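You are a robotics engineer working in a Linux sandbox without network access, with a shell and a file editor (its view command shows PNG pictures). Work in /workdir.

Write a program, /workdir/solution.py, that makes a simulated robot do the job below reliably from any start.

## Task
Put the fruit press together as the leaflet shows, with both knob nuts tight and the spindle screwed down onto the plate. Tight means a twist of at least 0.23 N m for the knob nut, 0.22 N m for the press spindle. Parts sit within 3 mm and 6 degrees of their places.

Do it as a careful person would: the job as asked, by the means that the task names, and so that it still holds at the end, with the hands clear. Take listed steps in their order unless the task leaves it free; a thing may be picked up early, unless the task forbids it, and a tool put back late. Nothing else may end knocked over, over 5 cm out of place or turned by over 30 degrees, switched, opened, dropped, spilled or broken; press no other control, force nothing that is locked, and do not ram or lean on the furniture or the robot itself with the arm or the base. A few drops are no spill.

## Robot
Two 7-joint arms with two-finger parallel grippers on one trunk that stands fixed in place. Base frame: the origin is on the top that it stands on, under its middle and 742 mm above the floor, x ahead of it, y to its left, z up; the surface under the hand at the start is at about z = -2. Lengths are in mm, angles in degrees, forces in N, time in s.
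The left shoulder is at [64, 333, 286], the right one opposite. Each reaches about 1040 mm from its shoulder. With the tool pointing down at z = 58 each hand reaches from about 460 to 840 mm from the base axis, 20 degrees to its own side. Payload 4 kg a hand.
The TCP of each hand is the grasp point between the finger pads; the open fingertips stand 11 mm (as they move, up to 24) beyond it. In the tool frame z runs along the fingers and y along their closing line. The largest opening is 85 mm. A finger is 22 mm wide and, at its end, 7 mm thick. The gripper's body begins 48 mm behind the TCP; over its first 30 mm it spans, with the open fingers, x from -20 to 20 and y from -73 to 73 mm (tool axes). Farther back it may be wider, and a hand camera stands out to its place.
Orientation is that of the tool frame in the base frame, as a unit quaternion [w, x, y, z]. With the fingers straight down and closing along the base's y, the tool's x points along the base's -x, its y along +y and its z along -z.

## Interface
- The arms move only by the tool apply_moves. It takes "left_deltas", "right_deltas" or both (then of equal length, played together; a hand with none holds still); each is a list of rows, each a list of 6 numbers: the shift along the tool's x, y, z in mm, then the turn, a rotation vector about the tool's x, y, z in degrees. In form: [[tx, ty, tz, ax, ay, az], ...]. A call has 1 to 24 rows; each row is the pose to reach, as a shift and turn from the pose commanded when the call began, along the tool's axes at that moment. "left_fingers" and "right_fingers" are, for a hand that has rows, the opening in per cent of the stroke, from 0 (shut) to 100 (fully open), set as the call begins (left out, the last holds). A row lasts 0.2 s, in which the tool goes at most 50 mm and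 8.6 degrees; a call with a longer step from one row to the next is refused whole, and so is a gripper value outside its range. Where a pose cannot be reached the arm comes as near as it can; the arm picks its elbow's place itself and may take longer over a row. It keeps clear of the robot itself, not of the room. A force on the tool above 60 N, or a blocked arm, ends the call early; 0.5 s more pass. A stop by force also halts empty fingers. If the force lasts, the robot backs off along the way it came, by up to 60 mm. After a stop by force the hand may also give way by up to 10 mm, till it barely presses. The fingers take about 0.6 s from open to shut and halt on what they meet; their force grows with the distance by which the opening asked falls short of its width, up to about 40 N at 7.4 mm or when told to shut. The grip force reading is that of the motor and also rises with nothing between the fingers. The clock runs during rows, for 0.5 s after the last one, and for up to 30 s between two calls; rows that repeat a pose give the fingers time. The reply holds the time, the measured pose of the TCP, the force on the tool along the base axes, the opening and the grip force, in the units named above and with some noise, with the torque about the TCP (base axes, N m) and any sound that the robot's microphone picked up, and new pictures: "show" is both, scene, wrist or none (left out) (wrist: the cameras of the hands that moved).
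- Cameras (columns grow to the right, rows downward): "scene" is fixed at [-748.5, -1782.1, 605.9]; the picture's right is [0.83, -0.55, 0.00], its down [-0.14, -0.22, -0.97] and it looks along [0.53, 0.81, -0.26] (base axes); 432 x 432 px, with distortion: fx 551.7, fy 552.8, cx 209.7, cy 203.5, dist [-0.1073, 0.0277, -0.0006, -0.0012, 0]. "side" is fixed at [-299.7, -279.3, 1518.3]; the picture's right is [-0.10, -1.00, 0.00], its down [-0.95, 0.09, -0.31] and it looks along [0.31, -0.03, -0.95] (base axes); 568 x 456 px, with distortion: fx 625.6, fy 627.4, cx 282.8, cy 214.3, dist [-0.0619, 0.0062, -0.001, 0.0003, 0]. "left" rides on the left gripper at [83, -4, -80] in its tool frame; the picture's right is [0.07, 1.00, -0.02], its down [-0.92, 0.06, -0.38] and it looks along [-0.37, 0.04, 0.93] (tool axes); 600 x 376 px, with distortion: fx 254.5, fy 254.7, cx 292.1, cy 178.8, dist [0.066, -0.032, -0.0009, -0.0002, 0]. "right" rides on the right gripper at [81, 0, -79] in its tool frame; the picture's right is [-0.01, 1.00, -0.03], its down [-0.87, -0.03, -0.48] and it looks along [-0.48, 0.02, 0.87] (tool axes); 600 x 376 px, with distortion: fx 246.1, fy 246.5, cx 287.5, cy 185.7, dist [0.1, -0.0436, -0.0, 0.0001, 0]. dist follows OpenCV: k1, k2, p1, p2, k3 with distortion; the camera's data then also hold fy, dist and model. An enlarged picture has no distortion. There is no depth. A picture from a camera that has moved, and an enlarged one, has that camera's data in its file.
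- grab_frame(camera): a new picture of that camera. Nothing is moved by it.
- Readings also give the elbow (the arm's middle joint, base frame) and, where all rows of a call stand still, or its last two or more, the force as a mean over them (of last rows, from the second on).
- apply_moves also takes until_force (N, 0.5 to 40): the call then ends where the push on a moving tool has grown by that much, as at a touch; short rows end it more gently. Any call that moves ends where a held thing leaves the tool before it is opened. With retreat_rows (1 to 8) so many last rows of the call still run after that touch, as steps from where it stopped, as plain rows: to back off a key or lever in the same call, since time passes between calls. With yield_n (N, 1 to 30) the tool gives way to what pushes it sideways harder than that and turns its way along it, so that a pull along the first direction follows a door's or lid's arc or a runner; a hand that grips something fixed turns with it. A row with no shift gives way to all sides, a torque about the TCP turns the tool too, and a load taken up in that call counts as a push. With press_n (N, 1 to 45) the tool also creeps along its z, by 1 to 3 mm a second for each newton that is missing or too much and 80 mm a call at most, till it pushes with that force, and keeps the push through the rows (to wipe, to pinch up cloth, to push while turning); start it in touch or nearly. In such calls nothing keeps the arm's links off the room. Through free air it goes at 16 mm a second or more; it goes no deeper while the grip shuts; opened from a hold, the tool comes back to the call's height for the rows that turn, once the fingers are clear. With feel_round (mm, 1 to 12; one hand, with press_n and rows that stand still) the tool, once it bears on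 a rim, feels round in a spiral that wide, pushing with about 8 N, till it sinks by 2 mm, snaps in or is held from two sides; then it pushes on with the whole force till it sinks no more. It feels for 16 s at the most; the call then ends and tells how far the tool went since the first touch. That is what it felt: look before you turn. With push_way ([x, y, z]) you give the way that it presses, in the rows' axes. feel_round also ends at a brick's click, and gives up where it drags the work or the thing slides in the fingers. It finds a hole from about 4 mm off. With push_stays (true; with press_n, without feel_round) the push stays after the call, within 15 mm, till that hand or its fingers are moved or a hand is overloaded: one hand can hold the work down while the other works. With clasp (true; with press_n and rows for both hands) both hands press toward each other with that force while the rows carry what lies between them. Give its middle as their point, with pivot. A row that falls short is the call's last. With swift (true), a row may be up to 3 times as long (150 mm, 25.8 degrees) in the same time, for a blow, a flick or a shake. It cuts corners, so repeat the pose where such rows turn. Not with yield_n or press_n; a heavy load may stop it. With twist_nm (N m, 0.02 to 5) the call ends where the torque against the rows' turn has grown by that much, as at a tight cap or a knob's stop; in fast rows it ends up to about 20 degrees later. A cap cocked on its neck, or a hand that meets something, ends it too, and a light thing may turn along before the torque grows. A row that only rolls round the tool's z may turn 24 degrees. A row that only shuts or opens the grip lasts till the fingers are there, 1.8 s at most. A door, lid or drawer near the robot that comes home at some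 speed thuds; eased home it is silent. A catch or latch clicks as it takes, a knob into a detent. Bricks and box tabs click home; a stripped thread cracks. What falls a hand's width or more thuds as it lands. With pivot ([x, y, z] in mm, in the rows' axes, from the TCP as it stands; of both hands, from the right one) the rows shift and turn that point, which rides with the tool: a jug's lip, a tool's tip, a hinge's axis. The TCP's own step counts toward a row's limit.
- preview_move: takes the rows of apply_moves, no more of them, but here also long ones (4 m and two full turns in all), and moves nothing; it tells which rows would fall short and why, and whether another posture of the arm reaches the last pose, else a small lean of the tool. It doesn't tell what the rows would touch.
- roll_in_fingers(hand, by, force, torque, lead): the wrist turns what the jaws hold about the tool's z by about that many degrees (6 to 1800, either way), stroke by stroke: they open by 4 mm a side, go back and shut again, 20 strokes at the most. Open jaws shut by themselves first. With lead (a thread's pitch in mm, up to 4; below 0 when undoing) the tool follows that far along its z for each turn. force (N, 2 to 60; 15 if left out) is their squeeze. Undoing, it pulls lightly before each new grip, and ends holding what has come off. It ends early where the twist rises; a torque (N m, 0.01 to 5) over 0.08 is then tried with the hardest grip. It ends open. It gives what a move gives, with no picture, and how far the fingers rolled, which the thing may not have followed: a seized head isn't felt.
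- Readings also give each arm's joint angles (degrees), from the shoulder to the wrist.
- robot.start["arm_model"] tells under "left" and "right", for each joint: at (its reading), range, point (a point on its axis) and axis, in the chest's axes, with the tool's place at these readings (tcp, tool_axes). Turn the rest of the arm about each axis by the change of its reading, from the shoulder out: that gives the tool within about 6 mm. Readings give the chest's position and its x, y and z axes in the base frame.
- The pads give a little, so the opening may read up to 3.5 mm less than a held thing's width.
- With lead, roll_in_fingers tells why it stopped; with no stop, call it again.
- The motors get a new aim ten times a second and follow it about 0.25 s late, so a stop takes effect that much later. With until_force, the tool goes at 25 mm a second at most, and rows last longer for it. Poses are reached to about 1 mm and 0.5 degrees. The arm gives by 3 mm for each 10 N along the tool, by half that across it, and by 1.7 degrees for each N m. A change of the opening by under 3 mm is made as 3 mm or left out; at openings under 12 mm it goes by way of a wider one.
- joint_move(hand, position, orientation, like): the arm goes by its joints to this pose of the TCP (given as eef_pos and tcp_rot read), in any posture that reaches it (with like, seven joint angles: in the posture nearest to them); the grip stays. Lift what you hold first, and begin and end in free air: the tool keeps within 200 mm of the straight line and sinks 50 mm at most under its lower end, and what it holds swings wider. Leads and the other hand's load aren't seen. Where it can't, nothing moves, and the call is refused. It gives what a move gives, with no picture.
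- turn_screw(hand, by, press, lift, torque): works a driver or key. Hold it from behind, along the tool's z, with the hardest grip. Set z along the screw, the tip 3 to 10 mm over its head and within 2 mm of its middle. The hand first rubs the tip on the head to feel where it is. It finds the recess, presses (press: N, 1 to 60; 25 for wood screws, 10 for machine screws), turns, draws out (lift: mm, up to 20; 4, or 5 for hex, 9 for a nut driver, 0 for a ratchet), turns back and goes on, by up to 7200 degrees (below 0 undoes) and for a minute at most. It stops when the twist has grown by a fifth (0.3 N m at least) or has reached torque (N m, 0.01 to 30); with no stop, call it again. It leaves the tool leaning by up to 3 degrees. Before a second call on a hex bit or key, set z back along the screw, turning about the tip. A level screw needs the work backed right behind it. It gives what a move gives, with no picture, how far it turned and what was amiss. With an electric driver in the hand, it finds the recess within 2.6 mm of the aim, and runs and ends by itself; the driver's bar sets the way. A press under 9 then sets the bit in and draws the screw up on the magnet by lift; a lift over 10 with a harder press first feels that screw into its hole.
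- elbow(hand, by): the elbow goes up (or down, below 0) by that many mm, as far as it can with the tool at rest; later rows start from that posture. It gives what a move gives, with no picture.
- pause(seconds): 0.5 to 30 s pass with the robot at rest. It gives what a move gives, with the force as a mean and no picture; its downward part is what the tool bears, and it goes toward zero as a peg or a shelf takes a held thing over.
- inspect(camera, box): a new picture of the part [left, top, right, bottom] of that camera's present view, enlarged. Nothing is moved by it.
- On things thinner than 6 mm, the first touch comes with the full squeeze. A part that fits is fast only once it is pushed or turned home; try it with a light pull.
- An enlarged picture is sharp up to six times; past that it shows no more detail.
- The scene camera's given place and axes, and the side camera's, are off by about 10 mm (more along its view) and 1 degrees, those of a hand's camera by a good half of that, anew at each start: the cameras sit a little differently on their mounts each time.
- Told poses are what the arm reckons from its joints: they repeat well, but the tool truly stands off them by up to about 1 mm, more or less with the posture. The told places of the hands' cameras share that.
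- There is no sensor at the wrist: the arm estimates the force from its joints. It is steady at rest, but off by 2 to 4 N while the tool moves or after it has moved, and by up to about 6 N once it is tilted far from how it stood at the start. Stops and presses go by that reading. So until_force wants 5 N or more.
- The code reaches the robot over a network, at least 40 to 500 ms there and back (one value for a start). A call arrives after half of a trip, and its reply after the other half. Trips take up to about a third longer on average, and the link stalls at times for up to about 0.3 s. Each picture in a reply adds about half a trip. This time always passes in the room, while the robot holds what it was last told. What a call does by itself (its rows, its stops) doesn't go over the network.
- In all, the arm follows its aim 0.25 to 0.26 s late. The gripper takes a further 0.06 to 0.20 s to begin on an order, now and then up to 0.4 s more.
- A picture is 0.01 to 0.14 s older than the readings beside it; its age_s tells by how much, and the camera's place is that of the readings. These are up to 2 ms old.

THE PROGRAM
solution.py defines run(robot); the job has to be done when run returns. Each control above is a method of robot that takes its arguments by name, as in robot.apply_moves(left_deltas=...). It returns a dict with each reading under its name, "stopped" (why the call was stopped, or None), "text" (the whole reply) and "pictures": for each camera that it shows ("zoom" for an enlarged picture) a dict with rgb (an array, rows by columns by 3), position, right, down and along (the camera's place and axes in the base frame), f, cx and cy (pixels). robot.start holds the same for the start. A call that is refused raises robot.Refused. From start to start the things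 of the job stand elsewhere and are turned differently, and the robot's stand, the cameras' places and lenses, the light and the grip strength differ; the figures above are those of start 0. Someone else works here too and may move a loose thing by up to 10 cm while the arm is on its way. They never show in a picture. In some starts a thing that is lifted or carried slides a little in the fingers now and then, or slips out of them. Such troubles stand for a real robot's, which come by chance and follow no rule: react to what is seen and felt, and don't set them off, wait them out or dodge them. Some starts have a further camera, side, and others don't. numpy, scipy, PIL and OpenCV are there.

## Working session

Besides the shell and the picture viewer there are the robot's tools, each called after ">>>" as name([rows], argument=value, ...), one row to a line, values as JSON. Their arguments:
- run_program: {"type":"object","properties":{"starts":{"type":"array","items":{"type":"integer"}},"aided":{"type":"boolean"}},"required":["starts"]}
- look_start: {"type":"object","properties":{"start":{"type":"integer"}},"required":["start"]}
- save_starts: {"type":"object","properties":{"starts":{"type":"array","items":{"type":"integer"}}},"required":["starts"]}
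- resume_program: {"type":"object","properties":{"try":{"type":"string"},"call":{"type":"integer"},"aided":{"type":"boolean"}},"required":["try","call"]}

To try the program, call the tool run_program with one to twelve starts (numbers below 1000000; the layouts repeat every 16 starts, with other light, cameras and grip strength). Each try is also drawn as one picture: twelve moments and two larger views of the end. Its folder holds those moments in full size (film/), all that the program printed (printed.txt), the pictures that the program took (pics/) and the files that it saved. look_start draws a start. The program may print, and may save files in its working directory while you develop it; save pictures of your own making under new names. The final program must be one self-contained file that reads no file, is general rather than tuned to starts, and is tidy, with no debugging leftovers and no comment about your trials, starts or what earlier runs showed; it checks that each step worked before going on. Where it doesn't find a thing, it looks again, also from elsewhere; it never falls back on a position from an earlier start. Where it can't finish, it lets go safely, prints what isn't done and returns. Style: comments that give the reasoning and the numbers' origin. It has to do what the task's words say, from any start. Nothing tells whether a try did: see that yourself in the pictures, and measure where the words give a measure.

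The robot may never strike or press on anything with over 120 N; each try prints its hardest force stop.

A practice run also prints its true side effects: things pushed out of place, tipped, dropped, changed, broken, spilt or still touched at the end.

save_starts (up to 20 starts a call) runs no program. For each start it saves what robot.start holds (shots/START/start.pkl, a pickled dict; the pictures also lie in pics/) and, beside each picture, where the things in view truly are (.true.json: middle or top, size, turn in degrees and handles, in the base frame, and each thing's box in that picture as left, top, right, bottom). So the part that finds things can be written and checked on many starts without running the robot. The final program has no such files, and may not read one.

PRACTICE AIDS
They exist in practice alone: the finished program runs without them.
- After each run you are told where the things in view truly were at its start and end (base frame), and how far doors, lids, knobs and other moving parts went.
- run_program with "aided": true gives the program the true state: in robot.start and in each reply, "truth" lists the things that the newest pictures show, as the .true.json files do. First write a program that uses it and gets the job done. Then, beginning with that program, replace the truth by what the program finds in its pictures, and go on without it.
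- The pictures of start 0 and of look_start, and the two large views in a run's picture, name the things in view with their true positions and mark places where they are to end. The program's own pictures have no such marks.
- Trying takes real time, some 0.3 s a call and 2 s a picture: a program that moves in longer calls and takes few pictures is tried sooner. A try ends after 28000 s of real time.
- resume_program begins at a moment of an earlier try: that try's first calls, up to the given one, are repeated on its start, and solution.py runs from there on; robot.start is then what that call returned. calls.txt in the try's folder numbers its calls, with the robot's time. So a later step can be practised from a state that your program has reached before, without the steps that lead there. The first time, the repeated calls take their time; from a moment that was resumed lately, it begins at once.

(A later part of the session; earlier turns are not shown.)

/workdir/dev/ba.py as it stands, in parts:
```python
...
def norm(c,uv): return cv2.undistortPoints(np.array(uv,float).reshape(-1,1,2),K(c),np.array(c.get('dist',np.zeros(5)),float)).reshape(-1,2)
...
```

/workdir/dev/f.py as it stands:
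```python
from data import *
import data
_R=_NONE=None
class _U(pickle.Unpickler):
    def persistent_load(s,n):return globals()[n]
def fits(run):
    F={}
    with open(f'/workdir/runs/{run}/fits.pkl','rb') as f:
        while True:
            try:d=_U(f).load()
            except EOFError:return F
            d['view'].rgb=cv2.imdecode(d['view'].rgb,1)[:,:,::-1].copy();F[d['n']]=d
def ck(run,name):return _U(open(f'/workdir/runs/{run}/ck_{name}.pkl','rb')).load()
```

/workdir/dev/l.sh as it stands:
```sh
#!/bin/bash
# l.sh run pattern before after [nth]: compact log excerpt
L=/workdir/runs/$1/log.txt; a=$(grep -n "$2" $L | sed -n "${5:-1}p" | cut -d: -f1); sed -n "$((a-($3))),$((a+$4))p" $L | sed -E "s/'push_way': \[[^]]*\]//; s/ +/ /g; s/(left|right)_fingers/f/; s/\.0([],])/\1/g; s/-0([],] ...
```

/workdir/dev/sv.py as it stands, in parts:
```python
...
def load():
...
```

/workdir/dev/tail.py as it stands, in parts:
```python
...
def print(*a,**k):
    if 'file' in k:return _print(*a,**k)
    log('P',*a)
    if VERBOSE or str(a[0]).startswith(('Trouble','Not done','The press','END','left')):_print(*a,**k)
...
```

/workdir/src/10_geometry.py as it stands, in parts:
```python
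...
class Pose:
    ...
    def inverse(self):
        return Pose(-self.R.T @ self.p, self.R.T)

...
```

>>> run_program(starts=[13,11,15,0,3,4,5], aided=true)

```text
start 13: the program ran to its end; ended at 1772 s after 853 calls; force stops 0; side effects: none; picture: runs/057_start13/film.png
truly, at the start (base frame, mm): stave ring middle [611.0, 359.0, 8.0], turned -158.0 degrees; stave middle [151.0, 300.0, 57.0], turned 70.0 degrees; stave middle [135.0, 256.0, 57.0], turned 70.0 degrees; stave middle [119.0, 211.0, 57.0], turned 70.0 degrees; stave middle [103.0, 167.0, 57.0], turned 73.0 degrees; stave middle [206.0, 280.0, 57.0], turned -110.0 degrees; stave middle [190.0, 236.0, 57.0], turned -110.0 degrees; stave middle [174.0, 191.0, 57.0], turned -110.0 degrees; stave middle [158.0, 147.0, 57.0], turned -110.0 degrees; iron hoop middle [116.0, -191.0, 8.0], turned -171.0 degrees; pressing plate middle [679.0, 495.0, 46.0], turned -103.0 degrees; cross beam middle [405.0, 526.0, 12.0], turned -143.0 degrees; knob nut middle [591.0, 575.0, 6.0], turned -139.0 degrees; knob nut middle [582.0, 687.0, 6.0], turned -178.0 degrees; press spindle middle [314.0, 67.0, 48.0], turned -64.0 degrees; spindle block middle [314.0, 67.0, 17.0], turned -166.0 degrees
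truly, at the end (base frame, mm): stave ring middle [430.0, 192.0, 33.0], turned -131.0 degrees; stave middle [382.0, 233.0, 82.0], turned 49.0 degrees; stave middle [388.0, 160.0, 82.0], turned 139.0 degrees; stave middle [462.0, 165.0, 82.0], turned -130.0 degrees; stave middle [456.0, 238.0, 82.0], turned -40.0 degrees; stave middle [370.0, 195.0, 82.0], turned 94.0 degrees; stave middle [426.0, 148.0, 83.0], turned -177.0 degrees; stave middle [474.0, 203.0, 82.0], turned -85.0 degrees; stave middle [418.0, 251.0, 82.0], turned 5.0 degrees; iron hoop middle [422.0, 198.0, 117.0], turned -92.0 degrees; pressing plate middle [422.0, 199.0, 92.0], turned -145.0 degrees; cross beam middle [423.0, 199.0, 171.0], turned -131.0 degrees; knob nut middle [359.0, 125.0, 187.0], turned 28.0 degrees; knob nut middle [485.0, 273.0, 187.0], turned 0.0 degrees; press spindle middle [423.0, 199.0, 187.0], turned -17.0 degrees; spindle block middle [314.0, 67.0, 17.0], turned -166.0 degrees
Trouble with stave 2: the left hand did not arrive (out of reach)
The press is put together and tight.
END ring:0.5/0 stave8:1.2/1 hoop:1.1/0 plate:0.2/0 beam:1.0/0 nut2:0.3/0 spindle:1.4/0

start 11: the program ran to its end; ended at 1743 s after 912 calls; force stops 0; side effects: none; picture: runs/057_start11/film.png
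truly, at the start (base frame, mm): stave ring middle [232.0, -472.0, 5.0], turned -61.0 degrees; stave middle [191.0, -167.0, 53.0], turned 102.0 degrees; stave middle [200.0, -212.0, 53.0], turned 102.0 degrees; stave middle [209.0, -257.0, 53.0], turned 102.0 degrees; stave middle [219.0, -303.0, 53.0], turned 102.0 degrees; stave middle [247.0, -155.0, 53.0], turned -78.0 degrees; stave middle [257.0, -200.0, 53.0], turned -78.0 degrees; stave middle [266.0, -246.0, 53.0], turned -78.0 degrees; stave middle [276.0, -291.0, 53.0], turned -78.0 degrees; iron hoop middle [411.0, 219.0, 4.0], turned -39.0 degrees; pressing plate middle [364.0, 338.0, 42.0], turned -100.0 degrees; cross beam middle [127.0, 122.0, 9.0], turned -77.0 degrees; knob nut middle [167.0, 274.0, 2.0], turned -90.0 degrees; knob nut middle [111.0, 403.0, 2.0], turned -98.0 degrees; press spindle middle [437.0, -336.0, 44.0], turned 177.0 degrees; leaflet middle [602.0, -152.0, 130.0], turned -83.0 degrees
truly, at the end (base frame, mm): stave ring middle [371.0, -57.0, 29.0], turned -80.0 degrees; stave middle [331.0, -100.0, 78.0], turned 145.0 degrees; stave middle [310.0, -67.0, 78.0], turned 100.0 degrees; stave middle [319.0, -29.0, 78.0], turned 54.0 degrees; stave middle [352.0, -8.0, 78.0], turned 10.0 degrees; stave middle [369.0, -109.0, 78.0], turned -171.0 degrees; stave middle [411.0, -50.0, 78.0], turned -80.0 degrees; stave middle [402.0, -87.0, 78.0], turned -124.0 degrees; stave middle [391.0, -17.0, 78.0], turned -37.0 degrees; iron hoop middle [359.0, -58.0, 113.0], turned -86.0 degrees; pressing plate middle [362.0, -60.0, 87.0], turned -111.0 degrees; cross beam middle [361.0, -60.0, 165.0], turned -80.0 degrees; knob nut middle [377.0, -153.0, 180.0], turned -22.0 degrees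; knob nut middle [345.0, 35.0, 180.0], turned 75.0 degrees; press spindle middle [361.0, -60.0, 180.0], turned 23.0 degrees; leaflet middle [602.0, -152.0, 130.0], turned -83.0 degrees
Trouble with the plate: the pressing plate slipped out of the fingers
Trouble with the beam: the cross beam slipped out of the fingers
The press is put together and tight.
END ring:0.9/0 stave8:2.1/2 hoop:2.9/1 plate:1.4/0 beam:1.4/0 nut2:0.8/0 spindle:1.5/0

start 15: the program ran to its end; ended at 1591 s after 763 calls; force stops 0; side effects: none; picture: runs/057_start15/film.png
truly, at the start (base frame, mm): stave ring middle [332.0, 83.0, 7.0], turned -69.0 degrees; stave middle [261.0, -326.0, 58.0], turned 80.0 degrees; stave middle [257.0, -375.0, 58.0], turned 87.0 degrees; stave middle [252.0, -425.0, 58.0], turned 85.0 degrees; stave middle [248.0, -474.0, 58.0], turned 85.0 degrees; stave middle [323.0, -331.0, 58.0], turned -95.0 degrees; stave middle [318.0, -381.0, 58.0], turned -95.0 degrees; stave middle [314.0, -430.0, 58.0], turned -95.0 degrees; stave middle [310.0, -480.0, 58.0], turned -99.0 degrees; iron hoop middle [459.0, -599.0, 6.0], turned -93.0 degrees; pressing plate middle [440.0, -395.0, 46.0], turned -85.0 degrees; cross beam middle [164.0, 18.0, 11.0], turned -73.0 degrees; knob nut middle [42.0, 185.0, 4.0], turned -73.0 degrees; knob nut middle [211.0, 229.0, 4.0], turned -77.0 degrees; press spindle middle [304.0, 265.0, 49.0], turned 104.0 degrees; leaflet middle [607.0, -147.0, 131.0], turned -74.0 degrees
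truly, at the end (base frame, mm): stave ring middle [366.0, -136.0, 32.0], turned -81.0 degrees; stave middle [346.0, -84.0, 84.0], turned 9.0 degrees; stave middle [301.0, -146.0, 84.0], turned 99.0 degrees; stave middle [323.0, -182.0, 84.0], turned 145.0 degrees; stave middle [364.0, -191.0, 84.0], turned -170.0 degrees; stave middle [409.0, -128.0, 84.0], turned -81.0 degrees; stave middle [399.0, -169.0, 84.0], turned -126.0 degrees; stave middle [387.0, -93.0, 84.0], turned -36.0 degrees; stave middle [310.0, -105.0, 84.0], turned 55.0 degrees; iron hoop middle [356.0, -138.0, 121.0], turned -25.0 degrees; pressing plate middle [354.0, -138.0, 95.0], turned -85.0 degrees; cross beam middle [355.0, -137.0, 178.0], turned -80.0 degrees; knob nut middle [336.0, -37.0, 195.0], turned -131.0 degrees; knob nut middle [372.0, -238.0, 195.0], turned -170.0 degrees; press spindle middle [355.0, -137.0, 194.0], turned 58.0 degrees; leaflet middle [607.0, -147.0, 131.0], turned -74.0 degrees
The press is put together and tight.
END ring:1.4/0 stave8:1.9/0 hoop:2.1/0 plate:0.2/0 beam:1.6/0 nut2:0.9/0 spindle:1.6/0

start 0: the program ran to its end; ended at 2292 s after 1082 calls; force stops 0; side effects: none; picture: runs/057_start0/film.png
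truly, at the start (base frame, mm): stave ring middle [199.0, -766.0, 9.0], turned -91.0 degrees; stave middle [139.0, -482.0, 57.0], turned 49.0 degrees; stave middle [108.0, -518.0, 57.0], turned 49.0 degrees; stave middle [78.0, -553.0, 57.0], turned 49.0 degrees; stave middle [48.0, -588.0, 57.0], turned 49.0 degrees; stave middle [183.0, -520.0, 57.0], turned -128.0 degrees; stave middle [152.0, -555.0, 57.0], turned -131.0 degrees; stave middle [122.0, -591.0, 57.0], turned -131.0 degrees; stave middle [92.0, -626.0, 57.0], turned -131.0 degrees; iron hoop middle [304.0, -48.0, 8.0], turned -105.0 degrees; pressing plate middle [340.0, 133.0, 46.0], turned -63.0 degrees; cross beam middle [122.0, -67.0, 13.0], turned -95.0 degrees; knob nut middle [155.0, 217.0, 6.0], turned -84.0 degrees; knob nut middle [258.0, 179.0, 6.0], turned -114.0 degrees; press spindle middle [293.0, -550.0, 48.0], turned 132.0 degrees; leaflet middle [498.0, -239.0, 138.0], turned -90.0 degrees
truly, at the end (base frame, mm): stave ring middle [288.0, -289.0, 33.0], turned -92.0 degrees; stave middle [329.0, -291.0, 82.0], turned -92.0 degrees; stave middle [240.0, -323.0, 82.0], turned 134.0 degrees; stave middle [313.0, -327.0, 82.0], turned -137.0 degrees; stave middle [276.0, -340.0, 82.0], turned 178.0 degrees; stave middle [316.0, -254.0, 82.0], turned -47.0 degrees; stave middle [244.0, -251.0, 82.0], turned 43.0 degrees; stave middle [227.0, -287.0, 82.0], turned 87.0 degrees; stave middle [281.0, -238.0, 82.0], turned -2.0 degrees; iron hoop middle [278.0, -289.0, 116.0], turned 167.0 degrees; pressing plate middle [278.0, -289.0, 91.0], turned -110.0 degrees; cross beam middle [277.0, -289.0, 169.0], turned -92.0 degrees; knob nut middle [281.0, -193.0, 184.0], turned 132.0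 degrees; knob nut middle [273.0, -384.0, 184.0], turned 92.0 degrees; press spindle middle [277.0, -289.0, 184.0], turned 113.0 degrees; leaflet middle [498.0, -239.0, 138.0], turned -90.0 degrees
The press is put together and tight.
END ring:0.8/0 stave8:1.9/0 hoop:0.9/1 plate:1.0/0 beam:0.4/0 nut2:0.7/0 spindle:0.6/0

start 3: the program ran to its end; ended at 1596 s after 810 calls; force stops 0; side effects: none; picture: runs/057_start3/film.png
truly, at the start (base frame, mm): stave ring middle [328.0, 536.0, 8.0], turned -80.0 degrees; stave middle [126.0, 158.0, 59.0], turned 90.0 degrees; stave middle [126.0, 109.0, 59.0], turned 90.0 degrees; stave middle [126.0, 60.0, 59.0], turned 90.0 degrees; stave middle [125.0, 12.0, 59.0], turned 90.0 degrees; stave middle [187.0, 158.0, 59.0], turned -91.0 degrees; stave middle [187.0, 109.0, 59.0], turned -90.0 degrees; stave middle [187.0, 60.0, 59.0], turned -90.0 degrees; stave middle [186.0, 11.0, 59.0], turned -90.0 degrees; iron hoop middle [198.0, -107.0, 8.0], turned -79.0 degrees; pressing plate middle [388.0, 660.0, 47.0], turned -96.0 degrees; cross beam middle [120.0, 592.0, 13.0], turned -99.0 degrees; knob nut middle [199.0, 781.0, 6.0], turned -71.0 degrees; knob nut middle [311.0, 777.0, 6.0], turned -99.0 degrees; press spindle middle [468.0, 46.0, 50.0], turned 52.0 degrees; spindle block middle [468.0, 46.0, 17.0], turned -77.0 degrees
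truly, at the end (base frame, mm): stave ring middle [355.0, 281.0, 34.0], turned -92.0 degrees; stave middle [291.0, 283.0, 85.0], turned 88.0 degrees; stave middle [305.0, 245.0, 85.0], turned 133.0 degrees; stave middle [381.0, 242.0, 85.0], turned -137.0 degrees; stave middle [342.0, 228.0, 85.0], turned 178.0 degrees; stave middle [398.0, 279.0, 85.0], turned -92.0 degrees; stave middle [384.0, 318.0, 85.0], turned -47.0 degrees; stave middle [307.0, 321.0, 85.0], turned 44.0 degrees; stave middle [346.0, 335.0, 85.0], turned -2.0 degrees; iron hoop middle [345.0, 281.0, 121.0], turned -19.0 degrees; pressing plate middle [344.0, 281.0, 95.0], turned -158.0 degrees; cross beam middle [344.0, 282.0, 177.0], turned 88.0 degrees; knob nut middle [339.0, 181.0, 194.0], turned -15.0 degrees; knob nut middle [348.0, 382.0, 194.0], turned 7.0 degrees; press spindle middle [344.0, 282.0, 193.0], turned -99.0 degrees; leaflet middle [629.0, 350.0, 137.0], turned -88.0 degrees
The press is put together and tight.
END ring:1.0/0 stave8:1.8/0 hoop:1.7/0 plate:1.1/0 beam:0.4/0 nut2:1.1/0 spindle:0.8/0

start 4: the program ran to its end; ended at 1873 s after 937 calls; force stops 0; side effects: none; picture: runs/057_start4/film.png
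truly, at the start (base frame, mm): stave ring middle [606.0, -631.0, 10.0], turned -62.0 degrees; stave middle [197.0, -514.0, 60.0], turned 131.0 degrees; stave middle [228.0, -550.0, 60.0], turned 131.0 degrees; stave middle [259.0, -586.0, 60.0], turned 131.0 degrees; stave middle [291.0, -622.0, 60.0], turned 131.0 degrees; stave middle [242.0, -475.0, 60.0], turned -49.0 degrees; stave middle [273.0, -511.0, 60.0], turned -49.0 degrees; stave middle [305.0, -547.0, 60.0], turned -49.0 degrees; stave middle [336.0, -584.0, 60.0], turned -49.0 degrees; iron hoop middle [247.0, -42.0, 10.0], turned -10.0 degrees; pressing plate middle [146.0, 89.0, 49.0], turned -25.0 degrees; cross beam middle [121.0, -203.0, 15.0], turned -50.0 degrees; knob nut middle [115.0, -4.0, 8.0], turned -67.0 degrees; knob nut middle [69.0, 43.0, 8.0], turned -64.0 degrees; press spindle middle [538.0, -379.0, 51.0], turned 144.0 degrees; leaflet middle [560.0, -97.0, 125.0], turned -44.0 degrees
truly, at the end (base frame, mm): stave ring middle [336.0, -253.0, 35.0], turned -56.0 degrees; stave middle [283.0, -289.0, 85.0], turned 124.0 degrees; stave middle [379.0, -269.0, 85.0], turned -101.0 degrees; stave middle [317.0, -311.0, 85.0], turned 170.0 degrees; stave middle [357.0, -303.0, 85.0], turned -144.0 degrees; stave middle [298.0, -216.0, 85.0], turned 33.0 degrees; stave middle [370.0, -229.0, 85.0], turned -57.0 degrees; stave middle [337.0, -208.0, 85.0], turned -11.0 degrees; stave middle [277.0, -249.0, 85.0], turned 79.0 degrees; iron hoop middle [327.0, -259.0, 121.0], turned -34.0 degrees; pressing plate middle [328.0, -260.0, 95.0], turned -89.0 degrees; cross beam middle [328.0, -259.0, 175.0], turned -55.0 degrees; knob nut middle [383.0, -341.0, 191.0], turned -125.0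 degrees; knob nut middle [271.0, -179.0, 191.0], turned -93.0 degrees; press spindle middle [328.0, -259.0, 191.0], turned 2.0 degrees; leaflet middle [560.0, -97.0, 125.0], turned -44.0 degrees
Trouble with knob nut 1: the knob nut doesn't go in
The press is put together and tight.
END ring:1.1/0 stave8:2.2/2 hoop:1.0/0 plate:0.9/0 beam:1.3/0 nut2:0.5/0 spindle:1.5/0

start 5: the program ran to its end; ended at 1983 s after 974 calls; force stops 0; side effects: none; picture: runs/057_start5/film.png
truly, at the start (base frame, mm): stave ring middle [270.0, -593.0, 3.0], turned -67.0 degrees; stave middle [182.0, -312.0, 52.0], turned 97.0 degrees; stave middle [188.0, -359.0, 52.0], turned 100.0 degrees; stave middle [194.0, -407.0, 52.0], turned 97.0 degrees; stave middle [200.0, -455.0, 52.0], turned 97.0 degrees; stave middle [242.0, -304.0, 52.0], turned -83.0 degrees; stave middle [248.0, -352.0, 52.0], turned -83.0 degrees; stave middle [254.0, -400.0, 52.0], turned -83.0 degrees; stave middle [260.0, -447.0, 52.0], turned -83.0 degrees; iron hoop middle [329.0, 95.0, 2.0], turned -63.0 degrees; pressing plate middle [504.0, -349.0, 41.0], turned -81.0 degrees; cross beam middle [149.0, 52.0, 7.0], turned -65.0 degrees; knob nut middle [146.0, 295.0, 0.0], turned -95.0 degrees; knob nut middle [226.0, 196.0, 0.0], turned -85.0 degrees; press spindle middle [300.0, 255.0, 43.0], turned -97.0 degrees; leaflet middle [573.0, -3.0, 129.0], turned -72.0 degrees
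truly, at the end (base frame, mm): stave ring middle [382.0, -118.0, 28.0], turned -79.0 degrees; stave middle [381.0, -173.0, 78.0], turned -169.0 degrees; stave middle [362.0, -69.0, 78.0], turned 11.0 degrees; stave middle [424.0, -110.0, 78.0], turned -79.0 degrees; stave middle [342.0, -164.0, 78.0], turned 145.0 degrees; stave middle [415.0, -150.0, 78.0], turned -124.0 degrees; stave middle [320.0, -131.0, 78.0], turned 101.0 degrees; stave middle [401.0, -77.0, 78.0], turned -33.0 degrees; stave middle [328.0, -92.0, 78.0], turned 56.0 degrees; iron hoop middle [373.0, -121.0, 114.0], turned -110.0 degrees; pressing plate middle [372.0, -121.0, 88.0], turned -50.0 degrees; cross beam middle [372.0, -121.0, 168.0], turned -79.0 degrees; knob nut middle [352.0, -24.0, 185.0], turned 129.0 degrees; knob nut middle [392.0, -218.0, 185.0], turned -50.0 degrees; press spindle middle [372.0, -121.0, 184.0], turned 59.0 degrees; leaflet middle [573.0, -3.0, 129.0], turned -72.0 degrees
The press is put together and tight.
END ring:1.8/0 stave8:2.2/1 hoop:1.2/0 plate:0.7/0 beam:0.8/0 nut2:0.9/0 spindle:0.8/0
```

```bash
cd /workdir && for k in 11 0 4 5; do echo == $k; grep -E "\] P (hoop|pressed|pinched|plate)" runs/057_start$k/log.txt | sed -E 's/ +/ /g; s/\[ /[/g; s/ [0-9]+s\] P/]/; s/(\.[0-9])[0-9]+/\1/g' | cut -c1-100; done; grep -E '\] end (iron|press|stave ring|cross)' runs/057_start11/log.txt
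```

```text
== 11
[349] hoop [-2.7 6.0 6.5] [1.8 -5.0] [-0.3 0.6] 0.3
[353] pressed -92 [3.8 -3.7 -10.9] [-1.2 -1.9 17.7]
[369] hoop [-0.9 3.6 -0.9] [-0.0 -0.7 ] [-0.3 -0.0] 0.2
[373] pinched -135 0 [-0.0 0.0 0.4] 12.5 [1.1 1.1 1.9]
[389] hoop [-1.3 0.6 -0.4] [0.7 -0.1] [-0.2 -0.1] 0.1
[437] plate True [1.4 1.6 0.5]
[468] plate True [0.7 -0.8 0.5]
== 0
[319] hoop [-3.3 4.6 18.9] [2.5 -3.2] [0.3 0.1] -0.2
[323] pressed -45 [3.9 -5.2 -21.6] [-2.9 -3. 22.2]
[339] hoop [3.0 4.4 -1.0] [-4.9 -4.5] [-0.7 -0.2] -0.6
[343] pressed -136 [-1.1 -2.7 -2.7] [-2. -1.6 7.1]
[359] hoop [4.6 3.7 -1.8] [-3.5 -2.9] [0.3 -0.2] -0.2
[363] pressed -135 [-0.5 -1.4 -0.2] [-1.3 -2.5 4.6]
[379] hoop [4.8 3.7 -1.9] [-3.3 -2.8 ] [0.4 -0.1] -0.2
[384] pinched 135 4 [0.1 0.7 0.4] 12.0 [-0.8 3.6 0. ]
[400] hoop [2.4 1.6 0.4] [-2.0 -0.8] [-1.0 -0.1] -0.7
[404] pressed -86 [1.3 -1.1 -2.7 ] [-4.8 -1. 29.7]
[421] hoop [3.8 1.9 -0.1] [-1.1 -0.9] [-0.4 0.2] -0.2
[425] pinched 135 0 [0.0 -0.2 0.0] 12.5 [-0.2 0.5 1.8]
[441] hoop [0.6 0.5 0.1] [-0.9 0.2] [-1.6 0.4] -1.1
[446] pressed 0 [0.8 -0.0 -0.3] [1.9 2.1 19.7]
[462] hoop [-0.2 0.3 0.1] [-0.2 -0.0] [-2.4 0.2] -2.5
[467] pressed 0 [0.4 -0.0 -0.5] [1.4 -1.9 19. ]
[483] hoop [-0.6 0.6 0.3] [-1. 0.0] [-2.5 0.2] -2.7
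[488] pressed 0 [0.2 -0.2 -0.0] [1.8 0.8 18.5]
[504] hoop [-0.6 0.0 0.1] [-0.4 0.0] [-2.5 0.2] -2.5
[509] pressed 0 [0.6 0.2 -0.6 ] [-0.4 -0.7 20.2]
[525] hoop [-0.7 0.4 0.3 ] [-0.4 -0.1] [-2.5 0.2] -2.7
[529] pinched 0 0 [-0.0 -0.0 -0.0] 12.5 [0.6 0.3 3.2]
[545] hoop [2.8 -2.1 0.3] [-0.4 0.2] [1.4 -1.8] -0.0
[549] pinched 135 0 [0.1 -0. 0.2] 12.5 [0.4 0.1 1. ]
[565] hoop [-0.5 1.3 0.2] [-0.4 0.0] [-2.2 1.1] 0.2
[569] pinched -45 0 [0.0 0.5 0.2] 12.0 [-0.5 4.3 -1.5]
[585] hoop [1.2 -1.4 0.2] [-0.8 0.3] [-0.4 -1.8] 2.1
[589] pinched 45 0 [-0.1 0.2 -0.0] 12.5 [-2. 0.6 -0.2]
[605] hoop [0.4 0.8 0.2] [-0.9 -0.4] [-0.0 1.4] 0.9
[609] pinched -45 0 [-0.3 0.0 0.2] 12.0 [-1. -0.5 1.3]
[625] hoop [0.3 -0.0 0.1] [-0.7 -0.3] [0.6 0.2] 0.5
[658] plate True [1.9 0.8 0.8]
[692] plate True [2.2 -0.1 0.8]
[726] plate True [1.3 -0.5 0.9]
== 4
[303] hoop [-2.4 -1.5 7.4] [8.5 0.0] [-0.0 0.7] -0.7
[307] pressed -49 [5.4 2.4 -14.9] [-0.5 -0.6 17.3]
[324] hoop [-2.2 1. -0.2] [0.3 -0.2] [0.1 0.5] -0.1
[329] pressed 135 [4.4 0.1 0.0] [-5.5 0.2 20.1]
[345] hoop [-0.3 0.8 -0.5] [-0.1 -0.0] [0.0 0.6] 0.2
[378] plate True [1.0 0.0 1.1]
== 5
[331] hoop [5.4 -4.4 18.2] [-2.6 1.6] [-0.2 -1.4] 0.3
[335] pressed 134 [-3.9 6.5 -19.2] [-0.3 1.3 18.6]
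[351] hoop [2.2 -6.9 6.7] [4.7 1.6] [-0.3 -1.9] 0.5
[355] pressed -5 [-0.5 6.5 -13.1] [-0.1 -0.5 14.1]
[371] hoop [0.6 -2.5 -0.8] [-0.7 0.9] [-2.8 -1.0] 1.6
[375] pinched 135 0 [0.0 -0.3 0.1] 12.8 [1.1 -1.4 0.7]
[391] hoop [-1.1 -2.7 -0.8] [-0.3 0.5] [-2.9 -1.0] 1.6
[396] pressed -46 [0.9 1.5 1.2] [2.3 -4.7 18.2]
[412] hoop [-1.5 -1.4 -0.9 ] [1.1 1.5] [-2.6 -0.7] 0.2
[416] pinched tab [0.0 -0.1 0.5] 22.8 [-0.8 0.3 1.1]
[439] hoop [2.4 -2.5 -0.9] [-0.8 0.0] [0.9 -1.7] -0.4
[444] pressed -45 [0.6 0.5 1.1] [2.2 -4.4 19.9]
[460] hoop [1.5 -1.7 -0.9] [-0.8 0.3 ] [0.6 -1.6] 1.0
[467] pinched tab [0.3 0.1 -0.2] 23.2 [1. 0.2 0.8]
[490] hoop [1.9 -0.7 -1.1] [0.2 0.0] [0.8 -0.7] -0.7
[494] pinched tab [0.0 0.2 0.2] 23.2 [0.7 0. 1.9]
[517] hoop [1.3 -1.1 -0.9] [-0.7 0.1] [0.0 -1.0] -0.9
[521] pinched tab [0.0 -0.1 0.5] 23.2 [0.1 0.3 1.8]
[540] hoop [2.0 -1.2 -1.1 ] [-0.3 -0.0] [0.6 -0.9 ] 0.5
[544] pinched tab [-0.0 0.0 -0.2] 23.2 [0.6 0.5 1.9]
[563] hoop [1.0 -0.4 -0.8] [-0.5 0.9] [-0.3 -0.1] 0.3
[594] plate True [0.2 -0.0 0.9]
[912 1742s] end stave ring [-0.51  0.05  0.7 ] 0
[912 1742s] end iron hoop [-2.27  1.1   1.36] 1
[912 1742s] end pressing plate [ 0.34 -1.38  0.1 ] 0
[912 1742s] end cross beam [-0.64 -1.21  0.43] 0
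[912 1742s] end press spindle [-0.64 -1.21  0.55] 0
```

```bash
cd /workdir && grep -E "^\[(46[3-9]|487|488) " runs/057_start0/log.txt | grep -v fit | cut -c1-330; dev/l.sh 057_start4 "Trouble" 45 0 | cut -c1-150
```

```text
[463 949s]     joint r   -> [336.6, -293.6, 198.9] F [-0.1, 0.2, -0.3] Tz 0.02 op 85.3 0.1 q3 3.9 q7 -11.8  
[464 950s]     apply r (2, [0.0, 0.0, 0.0, 0.0, 0.0, 0.0]) {'right_fingers': 42.9} -> [336.6, -293.4, 199.2] F [0.1, -0.1, 0.1] Tz 0.01 op 36.4 0.0 q3 3.9 q7 -11.8  
[465 952s]     apply r (5, [0.0, 0.0, 40.0, 0.0, 0.0, 0.0])  -> [336.5, -294.1, 159.3] F [-1.3, -0.2, 1.5] Tz -0.1 op 36.4 0.0 q3 3.8 q7 -11.2  
[466 954s]     apply r (2, [0.0, 0.0, 8.0, 0.0, 0.0, 0.0])  -> [336.5, -293.9, 150.5] F [-0.4, -0.7, 2.4] Tz 0.0 op 36.4 0.0 q3 0.0 q7 -12.3  
[467 958s]     apply r (15, [-4.2, 0.7, 0.0, 0.0, 0.0, 0.0]) {'press_n': 20} -> [337.3, -293.7, 148.5] F [1.4, -1.9, 19.0] Tz -0.03 op 37.2 3.0 q3 0.0 q7 -12.4  
[467 958s] P pressed 0 [ 0.48 -0.04 -0.59] [ 1.4 -1.9 19. ]
[468 960s]     apply r (6, [0.5, -0.0, -50.6, -0.0, -0.6, -0.0])  -> [332.5, -293.9, 190.9] F [-2.0, -0.4, 1.0] Tz -0.1 op 36.4 0.0 q3 -0.1 q7 -11.7  
[469 961s]     apply r (1, [-4.8, 0.6, 0.0, 0.0, 0.0, 0.0])  -> [328.2, -294.2, 190.4] F [-3.1, 0.3, 2.2] Tz -0.04 op 36.4 0.0 q3 -0.1 q7 -11.7  
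[487 987s]     apply r (2, [0.0, 0.0, 8.0, 0.0, 0.0, 0.0])  -> [336.3, -293.6, 150.6] F [0.7, 1.3, 2.5] Tz 0.04 op 36.4 0.1 q3 0.2 q7 -12.2  
[488 991s]     apply r (15, [-3.8, 1.0, 0.0, 0.0, 0.0, 0.0]) {'press_n': 20} -> [336.9, -293.9, 148.6] F [1.8, 0.8, 18.5] Tz -0.06 op 37.2 3.8 q3 0.2 q7 -12.0  
[488 991s] P pressed 0 [ 0.23 -0.23 -0.05] [ 1.8  0.8 18.5]
[480] r (2,[-0.5,-0.1,-2.6,0.1,-0.4,0.1]) -> [381.7,-343.7,229.9] F [-1.3,0.6,0.2] Tz -0.26 op 30.0 36.2 
[481] r (24,[-6.7,-0.7,1.8,-46.8,0.7,-173.8]) -> [383.5,-337.3,230.1] F [0.4,-0.4,-0.7] Tz -0.21 op 30.0 36.0 
[482] r (2,[0.9,-0.2,-0.7,0,0.8,0.2]) -> [384.2,-335.9,231.2] F [0.8,-0.4,0] Tz -0.33 op 30.0 36.3 
[483] fit 153 knob nut HELD 0.95 54 x [ 0.03 -0.12 0.26 -0.01 0.35 0. ] at [ 382.92 -340.47 196.83] yaw 74.6 lean 0.6 TRUE-fit [2,5.4,2.6] tilt 1
[484] r (6,[-0.1,-0.8,0.4,0,0,0]) -> [383.2,-336.5,230.6] F [-0.9,-0.3,0.6] Tz -0.02 op 30.0 36.5 
[485] r (6,[0.4,-0.2,-0.1,0,0,0]) -> [382.9,-335.9,230.2] F [-0.8,-0.7,1.3] Tz -0.14 op 30.0 36.3 
[486] r (14,[0,0,0,0,0,0]) {press_n: 8,} -> [383.3,-335.6,223.6] F [-2.7,-0.6,9.4] Tz -0.03 op 30.0 35.9 
[487] r (23,[-9.8,2.1,2.6,45.3,-0.5,174.2]) {press_n: 8,} -> [383.3,-346.6,223.5] F [1.3,0.8,9.8] Tz -0.03 op 30.0 35.7 
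[488] r (6,[-2,0,-7.7,0,0,0]) -> [382.3,-346.4,227.5] F [0.4,-0.6,1.5] Tz -0.28 op 30.0 35.9 
[489] r (2,[-0.5,1,1.2,-0.2,0.5,0]) -> [381.9,-345.3,227.5] F [-0.6,0.2,1.1] Tz -0.08 op 30.0 35.5 
[490] r (2,[-0.7,-0.7,-2.9,0.4,0.2,-0.1]) -> [381.9,-345.4,230.2] F [-0.5,0.1,-0.2] Tz -0.27 op 30.0 36.0 
[491] r (24,[-9.1,1.8,2.3,-44.5,0.7,-174.4]) -> [383.3,-335.7,229.7] F [-2,-1,1.5] Tz -0.24 op 30.0 35.6 
[492] r (2,[-0.3,0.9,-0.1,0,0.3,0]) -> [383.7,-336.8,229.8] F [-1,-0.7,1] Tz -0.2 op 30.0 35.5 
[493] fit 154 knob nut HELD 0.95 54 x [ 0.04 0.26 -0.3 -0. 0.35 -0. ] at [ 382.15 -341.39 195.13] yaw 74.4 lean 0.9 TRUE-fit [1.8,5.3,3.3] tilt 1
[494] r (6,[0.4,1.3,-0.9,0,0,-0.1]) -> [385.6,-335.8,230.7] F [-0.7,-0.5,1.5] Tz -0.13 op 30.0 35.8 
[495] r (6,[-0.4,0.2,0,0,0,-0.1]) -> [385.8,-336.9,231.5] F [-1,-2.9,0.5] Tz -0.13 op 30.0 35.5 
[496] r (6,[0.2,-0.4,0.4,0.1,0,0.3]) -> [385.2,-336.4,230.8] F [-1.1,-1.1,3.4] Tz -0.08 op 30.0 35.4 
[497] r (14,[0,0,0,0,0,0]) {press_n: 8,} -> [385.2,-336.2,223.8] F [-2,-1.5,7.7] Tz 0.0 op 30.0 35.9 
[498] r (23,[-9.7,-1.9,2.5,44.4,-1.7,174.4]) {press_n: 8,} -> [381.4,-346.1,223.5] F [1.4,0.1,7.9] Tz -0.12 op 30.0 35.6 
[499] r (6,[-2,0.1,-7.7,0,0,0]) -> [380.7,-345.5,228.1] F [0,-0.8,0.4] Tz -0.26 op 30.0 35.6 
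[500] r (2,[-0.8,1,0.5,0.3,0.5,-0.2]) -> [380,-344.5,228.1] F [-0.6,-1.4,0.6] Tz -0.18 op 30.0 35.9 
[501] r (2,[-0.5,-0.8,-3.1,0.4,0.1,-0.2]) -> [380.3,-344.5,231.1] F [-0.9,-0.7,0.1] Tz -0.28 op 30.0 36.0 
[502] r (24,[-9,-2.1,2.2,-43.4,0.6,-174.7]) -> [384.9,-336.2,231.6] F [-1.2,-2.3,1] Tz -0.14 op 30.0 35.9 
[503] r (2,[-0.3,-0.8,0.3,0,0.3,0]) -> [384.5,-337.1,231.4] F [-0.4,-1.6,1.6] Tz -0.17 op 30.0 35.6 
[504] fit 155 knob nut HELD 0.95 54 x [ 0.04 -0.02 -0.18 -0. 0.23 -0. ] at [ 383.22 -341.28 196.49] yaw 74.6 lean 0.3 TRUE-fit [1.8,5.2,3.9] tilt 2
[505] r (6,[2.4,-0.3,-0.4,0,0,0]) -> [384.6,-333.8,231] F [-0.5,-1.4,1.2] Tz -0.1 op 30.0 35.0 
[506] r (6,[0.3,0.3,-0.2,0,0,0]) -> [384.8,-333.8,230.9] F [-1,-0.2,1.3] Tz 0.03 op 30.0 36.0 
[507] r (6,[0.2,0.1,-0.2,0,0,0]) -> [385.4,-334,231.6] F [-1.2,0,0] Tz -0.03 op 30.0 36.1 
[508] r (6,[0.4,-0.3,0.2,0,0,0]) -> [385.1,-333.4,230.8] F [-0.1,-0.9,1.7] Tz -0.09 op 30.0 35.7 
[509] r (14,[0,0,0,0,0,0]) {press_n: 8,} -> [385.2,-333.1,223.6] F [0.2,-1.1,7.2] Tz -0.16 op 30.0 35.7 
[510] r (23,[-15.5,-0.3,3.9,43.5,-1,174.7]) {press_n: 8,} -> [381.7,-348.9,223.5] F [-0.4,-1.3,7.2] Tz -0.24 op 30.0 35.8 
[511] r (6,[-2,0,-7.7,0,0,0]) -> [380.5,-348.5,227.9] F [-0.5,0.2,0.6] Tz -0.2 op 30.0 36.3 
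[512] r (2,[-0.4,0.9,0.9,-0.2,0.8,0.3]) -> [380.2,-347.9,227.8] F [0.7,0.3,-0.4] Tz -0.15 op 30.0 35.4 
[513] r (2,[-0.7,-0.8,-2.9,0.2,-0.3,-0.4]) -> [380.4,-347.6,231.2] F [-0.8,-1.2,-1.1] Tz -0.41 op 30.0 35.9 
[514] r (24,[-14.8,0.1,3.6,-42.4,0.6,-174.9]) -> [384.7,-333.7,230.4] F [-0.3,-1.7,1.1] Tz -0.06 op 30.0 35.7 
[515] r (2,[-3.4,0.2,0.4,0,0.2,-0.1]) -> [383.4,-336,231.3] F [0.7,-0.8,1.4] Tz -0.17 op 30.0 35.4 
[516] fit 156 knob nut HELD 0.95 54 x [ 0.03 -0.22 0.28 -0. -0.04 0. ] at [ 382.25 -340.19 196.67] yaw 74.7 lean 0.3 TRUE-fit [1.7,5.2,3.7] tilt 2
[517] r (6,[-2.3,0.6,0.9,0,0,0.1]) -> [384.2,-339.1,230.5] F [-1.3,-0.1,-0.1] Tz -0.06 op 30.0 35.9 
[518] r (6,[-0.6,-0.5,-0.1,0,0,0.1]) -> [383.6,-339.8,231.1] F [-0.5,0.7,1.8] Tz 0.0 op 30.0 35.2 
[519] r (14,[0,0,0,0,0,0]) {press_n: 8,} -> [383.2,-339.6,223.5] F [-2.2,-0.1,8.3] Tz 0.03 op 30.0 35.6 
[520] r (23,[-2.3,0.1,0.6,42.3,-0.1,175]) {press_n: 8,} -> [383.7,-342.1,223.7] F [0.4,0.1,7.5] Tz -0.14 op 30.0 35.8 
[521] r (6,[-1.9,0,-7.8,0,0,0]) -> [382.4,-341.8,228.4] F [0.6,-0.4,1.8] Tz -0.15 op 30.0 35.9 
[522] r (2,[0.3,1.3,0.5,-0.3,0.6,0.1]) -> [381.6,-342,227.8] F [1.3,1.4,0.9] Tz -0.01 op 30.0 36.1 
[523] r (2,[-1.1,-0.7,-3.2,0.4,0.1,0.1]) -> [382.1,-341.6,231.2] F [0.4,-0.1,0.8] Tz -0.12 op 30.0 36.3 
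[524] r (24,[-2.4,-0.5,0.6,-41.6,0.6,-175.1]) -> [383.4,-339.5,230.6] F [-1.8,-0.1,0.6] Tz 0.0 op 30.0 35.9 
[524] P Trouble with knob nut 1: the knob nut doesnt go in
```

```bash
cd /workdir && dev/l.sh 057_start4 "STEP knob nut 1" 0 36 | cut -c1-165; grep -h "knob nut HELD" runs/05[17]_start*/log.txt | sed -E 's/.*TRUE-fit //' | python3 -c "
import sys,re,numpy as np
A=np.array([[float(x) for x in re.findall(r'-?[\d.]+',l)] for l in sys.stdin if l.startswith('[') and 'tilt' in l and 'fit' not in l]);n=np.linalg.norm(A[:,:2],axis=1);print(np.sort(n).round(1))"
```

```text
[428] STEP knob nut 1
[428] TAKE knob nut [116. -4. -0.33] right cost 7.0 grip [ 6.09 0. 28.98] yaw 0 tilt -20
[429] joint r -> [122.1,-4.1,223.7] F [0.1,-0.3,1.3] Tz -0.24 op 48.0 0.1 
[430] r (10,[42.8,0,117.5,0,0,0]) {f: 53.5} -> [121.7,-4.2,98.6] F [0.4,-1.2,4.2] Tz -0.11 op 45.1 0.1 
[431] fit 145 knob nut 0.96 54 x [-0.97 0.12 0.03 0. 0. 0. ] at [115.03 -3.88 -0.3 ] yaw 0.0 lean 0.0 TRUE-fit [0,-0.1,-0.3] tilt 0
[432] r (8,[10,-0.1,30.4,0,0,0]) {until_force: 12} -> [121.3,-4.1,66.4] F [-0.7,-0.8,2.5] Tz -0.07 op 45.1 0.0 
[433] fit 146 knob nut 0.95 54 x [ 0.22 0.2 -0.05 0. 0. 0. ] at [115.24 -3.68 -0.35] yaw 0.0 lean 0.0 TRUE-fit [-0.2,-0.3,-0.2] tilt 0
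[434] r (9,[13.2,-0.2,35.7,0,0,0]) {until_force: 12} -> [121.3,-4,28.6] F [-1.4,-0.5,2.1] Tz -0.14 op 45.1 0.2 
[435] r (4,[0,0,0,0,0,0]) {f: 0.0} -> [121.4,-4,28.8] F [-1.4,-0.5,2.3] Tz -0.14 op 30.0 36.1 
[436] r (7,[-18.8,0,-51.7,0,0,0]) -> [121.7,-3.6,83.7] F [-0.1,0,1.2] Tz -0.27 op 30.0 35.5 
[437] fit 147 knob nut HELD 0.94 54 x [-0. -0.36 0.14 -0. -0.06 0. ] at [115.56 -3.65 54.69] yaw 0.0 lean 0.1 TRUE-fit [-0.5,-0.4,-0.3] tilt 0
[438] r (7,[-59.9,0,-164.5,0,0,0]) -> [121.6,-3.8,258.6] F [-0.1,-0.9,0.7] Tz -0.32 op 30.0 35.8 
[439] joint r -> [384.6,-334.8,259] F [-2.1,-0.7,0.6] Tz -0.19 op 30.0 35.6 
[440] r (2,[4.2,0,11.7,0,0,0]) -> [384.4,-335,246.2] F [-1.1,0.7,2] Tz 0.06 op 30.0 35.8 
[441] fit 148 knob nut HELD 0.95 54 x [ 0.06 0.04 -3.06 -0. 1.93 0. ] at [ 382.54 -341.49 214.22] yaw 74.6 lean 2.1 TRUE-fit [1.4,3.2,1.2] tilt 2
[442] r (4,[5.5,0,16.9,0,1.9,0]) -> [384.7,-335.2,228.4] F [-1,-0.2,1.3] Tz -0.21 op 30.0 35.6 
[443] fit 149 knob nut HELD 0.95 54 x [ 0.02 0.31 0.18 -0. 0.79 -0. ] at [ 382.97 -340.64 196.38] yaw 74.6 lean 0.6 TRUE-fit [1,3.6,1] tilt 0
[444] r (14,[0,0,0,0,0,0]) {press_n: 8,} -> [384.4,-335.3,222.5] F [-1.9,0.4,7.4] Tz 0.01 op 30.0 35.6 
[445] r (23,[-10.8,0.1,3.5,55.4,-1.2,171.3]) {press_n: 8,} -> [382.6,-346.2,222.6] F [1,1,8.4] Tz -0.16 op 30.0 35.8 
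[446] r (6,[-2.5,0.1,-7.6,0,0,0]) -> [381.7,-346.6,228.4] F [-1.5,0.4,0.9] Tz -0.3 op 30.0 35.9 
[447] r (2,[0.9,1.1,2,0.2,0.2,0.1]) -> [380.1,-346.3,225.7] F [1.2,0.3,1.3] Tz -0.12 op 30.0 35.3 
[448] r (2,[-1.3,-1.2,-2.5,0.5,-0.1,-0.1]) -> [381.9,-345.6,228.4] F [0.4,0.1,0.5] Tz -0.11 op 30.0 35.7 
[449] r (24,[-10.6,0,3.4,-55.4,0.7,-171.3]) -> [384.9,-334.9,228.6] F [-1.4,-2.1,0.3] Tz -0.21 op 30.0 35.0 
[450] r (2,[-0.2,0.3,0.2,0,0.8,0]) -> [384.9,-335.2,228.6] F [-1.9,-2.2,0.8] Tz -0.12 op 30.0 35.5 
[451] fit 150 knob nut HELD 0.95 54 x [ 0.02 -0.41 -0.36 -0.01 0.39 0. ] at [ 383.7 -340.65 196.18] yaw 74.4 lean 0.7 TRUE-fit [1.3,3.6,1.2] tilt 1
[452] r (6,[-0.2,-0.5,0,-0.1,0,-0.2]) -> [384.1,-335.5,228.7] F [-0.7,-1.3,1.5] Tz -0.14 op 30.0 36.2 
[453] r (14,[0,0,0,0,0,0]) {press_n: 8,} -> [384.3,-335.5,222.9] F [-2.1,0,8.4] Tz -0.14 op 30.0 35.6 
[454] r (23,[-10.4,0.2,3.3,54.1,-1.9,171.7]) {press_n: 8,} -> [382.4,-346.9,222.8] F [2,-0.2,8.1] Tz -0.13 op 30.0 35.7 
[455] r (6,[-2.5,0,-7.6,0,0,0]) -> [381.9,-346.5,227.3] F [-1.8,-0.8,0.7] Tz -0.23 op 30.0 35.4 
[456] r (2,[-0.1,0.9,2.6,0.1,0.8,0]) -> [381,-345,225.5] F [-0.2,0,2] Tz -0.09 op 30.0 35.9 
[457] r (2,[-0.3,-0.9,-2.9,0.2,-0.4,-0.4]) -> [381.8,-346.3,228.7] F [-0.5,-0.1,1.3] Tz -0.38 op 30.0 35.8 
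[458] r (24,[-9.8,0.3,3,-53.1,0.7,-172]) -> [384,-335.4,227.8] F [-0.1,-0.8,1] Tz -0.34 op 30.0 35.6 
[459] r (2,[0,0.1,-0.4,0.1,0.4,0.2]) -> [384.3,-335.9,229] F [-0.8,-0.4,1.7] Tz -0.23 op 30.0 35.8 
[460] fit 151 knob nut HELD 0.95 54 x [ 0.06 0.29 -1.76 -0. 1.67 -0. ] at [ 382.73 -341.38 194.81] yaw 74.7 lean 1.6 TRUE-fit [2.2,5.1,2.6] tilt 1
[461] r (6,[1.2,0,-1.4,0,0,0.1]) -> [384.9,-334.2,229.6] F [-3.3,0.2,3] Tz -0.08 op 30.0 36.0 
[462] r (6,[0.1,-0.1,-0.6,0,0,0.2]) -> [385,-334.3,229.9] F [0,-0.9,1.6] Tz 0.03 op 30.0 35.7 
[463] r (6,[0.2,-0.1,-0.5,0,0,0.2]) -> [385.1,-333.7,230.5] F [-1.1,0,1.3] Tz 0.03 op 30.0 35.6 
[0.1 0.1 0.2 0.2 0.2 0.2 0.2 0.2 0.3 0.3 0.3 0.3 0.3 0.3 0.4 0.4 0.4 0.4
 0.4 0.4 0.4 0.4 0.4 0.5 0.5 0.5 0.5 0.6 0.6 0.6 0.6 0.6 0.6 0.6 0.7 0.7
 0.7 0.8 0.8 0.8 0.8 0.8 0.8 0.8 0.8 0.9 0.9 0.9 0.9 0.9 1.  1.  1.1 1.1
 1.1 1.1 1.1 1.2 1.4 1.6 1.6 1.7 1.7 1.7 1.7 2.2 2.3 2.5 2.6 2.6 3.3 3.3
 3.5 3.6 3.6 3.7 3.8 3.8 5.4 5.5 5.5 5.5 5.5 5.6 5.6 5.7 5.8 6.8]
```

```bash
cd /workdir && cat src/30_edges.py | sed -n '/^def contrast/,$p' | head -90; grep -n "^def " src/30_edges.py
```

```text
14:def edge(points, directions, cue):
18:def line(a, b, cue, step=3.0):
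25:def polygon(corners, cue, step=3.0):
30:def rectangle(centre, length, width, cue, yaw=0.0, step=3.0):
35:def arc(centre, radius, cue, middle=0.0, span=360.0, count=36):
40:def rod(a, b, radius, eye, cue, step=3.0):
48:def solid(sections, eye, step):
66:def moved(outline, pose, scale=1.0):
70:def edges_near(view, outline, reach):
98:def settle(trace, views, spread, reach, fine=0.3):
130:def weakest(view, outline, support):
```

```bash
cd /workdir/dev && cat > sl.py <<'E'
from f import *
import sys
np.set_printoptions(suppress=True,precision=1,linewidth=200)
def lite(run):
    with open(f'{run}/fits.pkl','rb') as f:
        while True:
            try:yield _U(f).load()
            except EOFError:return
from f import _U
for run in sorted(sum((glob.glob(f'/workdir/runs/{a}_start*') for a in sys.argv[1:]),[])):
    ref=None
    for d in lite(run):
        if not d['held']:
            if d['thing'].name!='stave ring' or ref and ref[2]=='stave ring':ref=None
            continue
        th=d['thing'];T=[t for t in d['truth'] if t['name']==th.name]
        if not T:continue
        mid=d['pose'](np.array([{'stave':3.2,'stave ring':11}.get(th.name,0)*th.scale,0,th.height/2]));t=min(T,key=lambda t:np.linalg.norm(t['centre']-mid));tool=d['view'].tool
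        p=tool.inverse()(t['centre']);q=tool.inverse()(mid)
        if ref and np.linalg.norm(p-ref[0])>1.7:print(run[-11:].strip('/'),d['n'],th.name.split()[-1],'tilt',round(180-tool.lean),'true',p-ref[0],t['tilt'],'fit',q-ref[1],'err',p-q,round(d['seen'],2))
        if not ref or np.linalg.norm(p-ref[0])>1.7:ref=p,q,th.name
E
python3 sl.py 049 051 057
```

```text
049_start12 150 beam tilt 0 true [ 2.3 -1.3  0.6] 0 fit [-0.1 -0.1 -0.1] err [ 2.  -1.2 -0.2] 0.93
049_start8 23 stave tilt 15 true [ 0.2  1.1 -1.6] 1 fit [-1.4 -0.4  1.1] err [ 2.   0.2 -2.6] 0.9
049_start8 33 stave tilt 15 true [ 1.6  0.2 -1. ] 1 fit [ 0.9 -0.5 -0.1] err [ 0.9  0.6 -0.8] 0.79
049_start8 57 stave tilt 8 true [ 1.2  0.1 -1.3] 0 fit [ 1.  -0.5  0.6] err [ 0.   0.9 -1.5] 0.87
049_start8 80 stave tilt 0 true [-1.4  0.9 -0.3] 0 fit [-0.3 -0.2 -0.1] err [-1.1  0.1 -0.5] 0.72
049_start8 102 stave tilt 0 true [ 0.1  1.8 -0.4] 0 fit [-0.1  0.  -0.3] err [ 0.3  1.2 -0.4] 0.83
049_start8 107 hoop tilt 2 true [-0.5  0.2  3.9] 2 fit [-0.3  0.6  3.7] err [-0.8 -0.7  0.1] 0.71
049_start8 111 hoop tilt 4 true [-0.1 -0.6 -2.6] 2 fit [-0.5 -0.7 -1.4] err [-0.4 -0.6 -1. ] 0.38
049_start9 78 stave tilt 1 true [ 1.6 -0.6  0. ] 1 fit [ 0.4 -0.5  5.9] err [-0.   0.2  0.7] 0.71
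049_start9 89 hoop tilt 1 true [0.8 0.4 3.4] 2 fit [0.2 0.5 3.1] err [ 0.3  0.1 -0.2] 0.76
051_start10 12 ring tilt 5 true [-0.9  0.6  5.8] 2 fit [-0.4  0.3  5.6] err [ 0.3  0.3 -0.3] 0.95
051_start10 44 stave tilt 24 true [ 2.5 -0.6  4.2] 1 fit [3.  0.3 3.9] err [ 0.2 -0.6 -0.4] 0.75
051_start11 38 stave tilt 47 true [ 1.4 -0.4 -2.2] 2 fit [-0.1 -0.1 -0.1] err [ 1.1 -0.6 -2. ] 0.85
051_start11 46 stave tilt 32 true [ 1.7  0.1 -1. ] 0 fit [0.2 0.  0. ] err [ 1.6 -0.7 -1. ] 0.84
051_start14 153 plate tilt 1 true [-1.2  0.8 -1.2] 0 fit [-1.1 -0.3 -0.3] err [ 0.2  0.4 -0.2] 0.71
051_start2 95 hoop tilt 2 true [-0.4 -0.4  2.2] 1 fit [-0.2 -0.4  2.2] err [-0.2 -0.3 -0.2] 0.55
051_start2 147 plate tilt 0 true [ 0.4 -0.3  5.9] 0 fit [0.4 0.2 5.7] err [ 0.6 -0.9  0. ] 0.77
051_start7 9 ring tilt 5 true [-1.4  1.  -0.8] 0 fit [ 0.2  0.3 -0.4] err [ 0.3  1.4 -0.1] 0.91
051_start7 16 stave tilt 17 true [-0.8  1.5 -0.6] 1 fit [ 0.1 -0.3  0.1] err [ 1.1  1.5 -1.4] 0.84
051_start7 45 stave tilt 23 true [-1.   1.5 -0.5] 0 fit [ 0.9 -0.2 -2.1] err [1.  1.4 0.3] 0.79
051_start7 224 spindle tilt 0 true [-0.2  1.7 -0.4] 0 fit [0.2 0.3 0.4] err [ 0.7  1.4 -1. ] 0.96
057_start11 59 stave tilt 16 true [-0.5  1.1 -1.2] 0 fit [-0.1  0.1 -0.4] err [-0.  -0.1 -1.3] 0.83
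057_start11 107 hoop tilt 1 true [-0.9  0.3  4.1] 1 fit [-0.7 -0.3  4. ] err [-0.3  0.  -0.7] 0.71
057_start11 170 nut tilt 10 true [-0.7 -1.4  0.6] 1 fit [-0.  -0.5 -0.2] err [ 0.6 -0.3 -0.5] 0.95
057_start13 10 ring tilt 5 true [ 1.4 -0.2 -1. ] 0 fit [ 0.8  0.1 -0.1] err [ 0.6 -0.1 -0.8] 0.96
057_start3 38 stave tilt 32 true [ 0.2 -0.1 -1.8] 0 fit [ 0.2 -0.3  0. ] err [ 0.6  0.8 -1.5] 0.89
057_start4 148 nut tilt 20 true [4.1 0.1 0.1] 2 fit [ 0.8 -0.   2.9] err [ 2.8  0.5 -2.3] 0.95
057_start4 151 nut tilt 17 true [1.9 0.1 0.1] 1 fit [ 0.1 -0.2  1.9] err [ 4.6  0.8 -4.1] 0.95
057_start5 66 stave tilt 0 true [ 0.9 -1.7 -0.4] 0 fit [-0.3 -0.5 -0.8] err [0.8 0.2 1.1] 0.9
```

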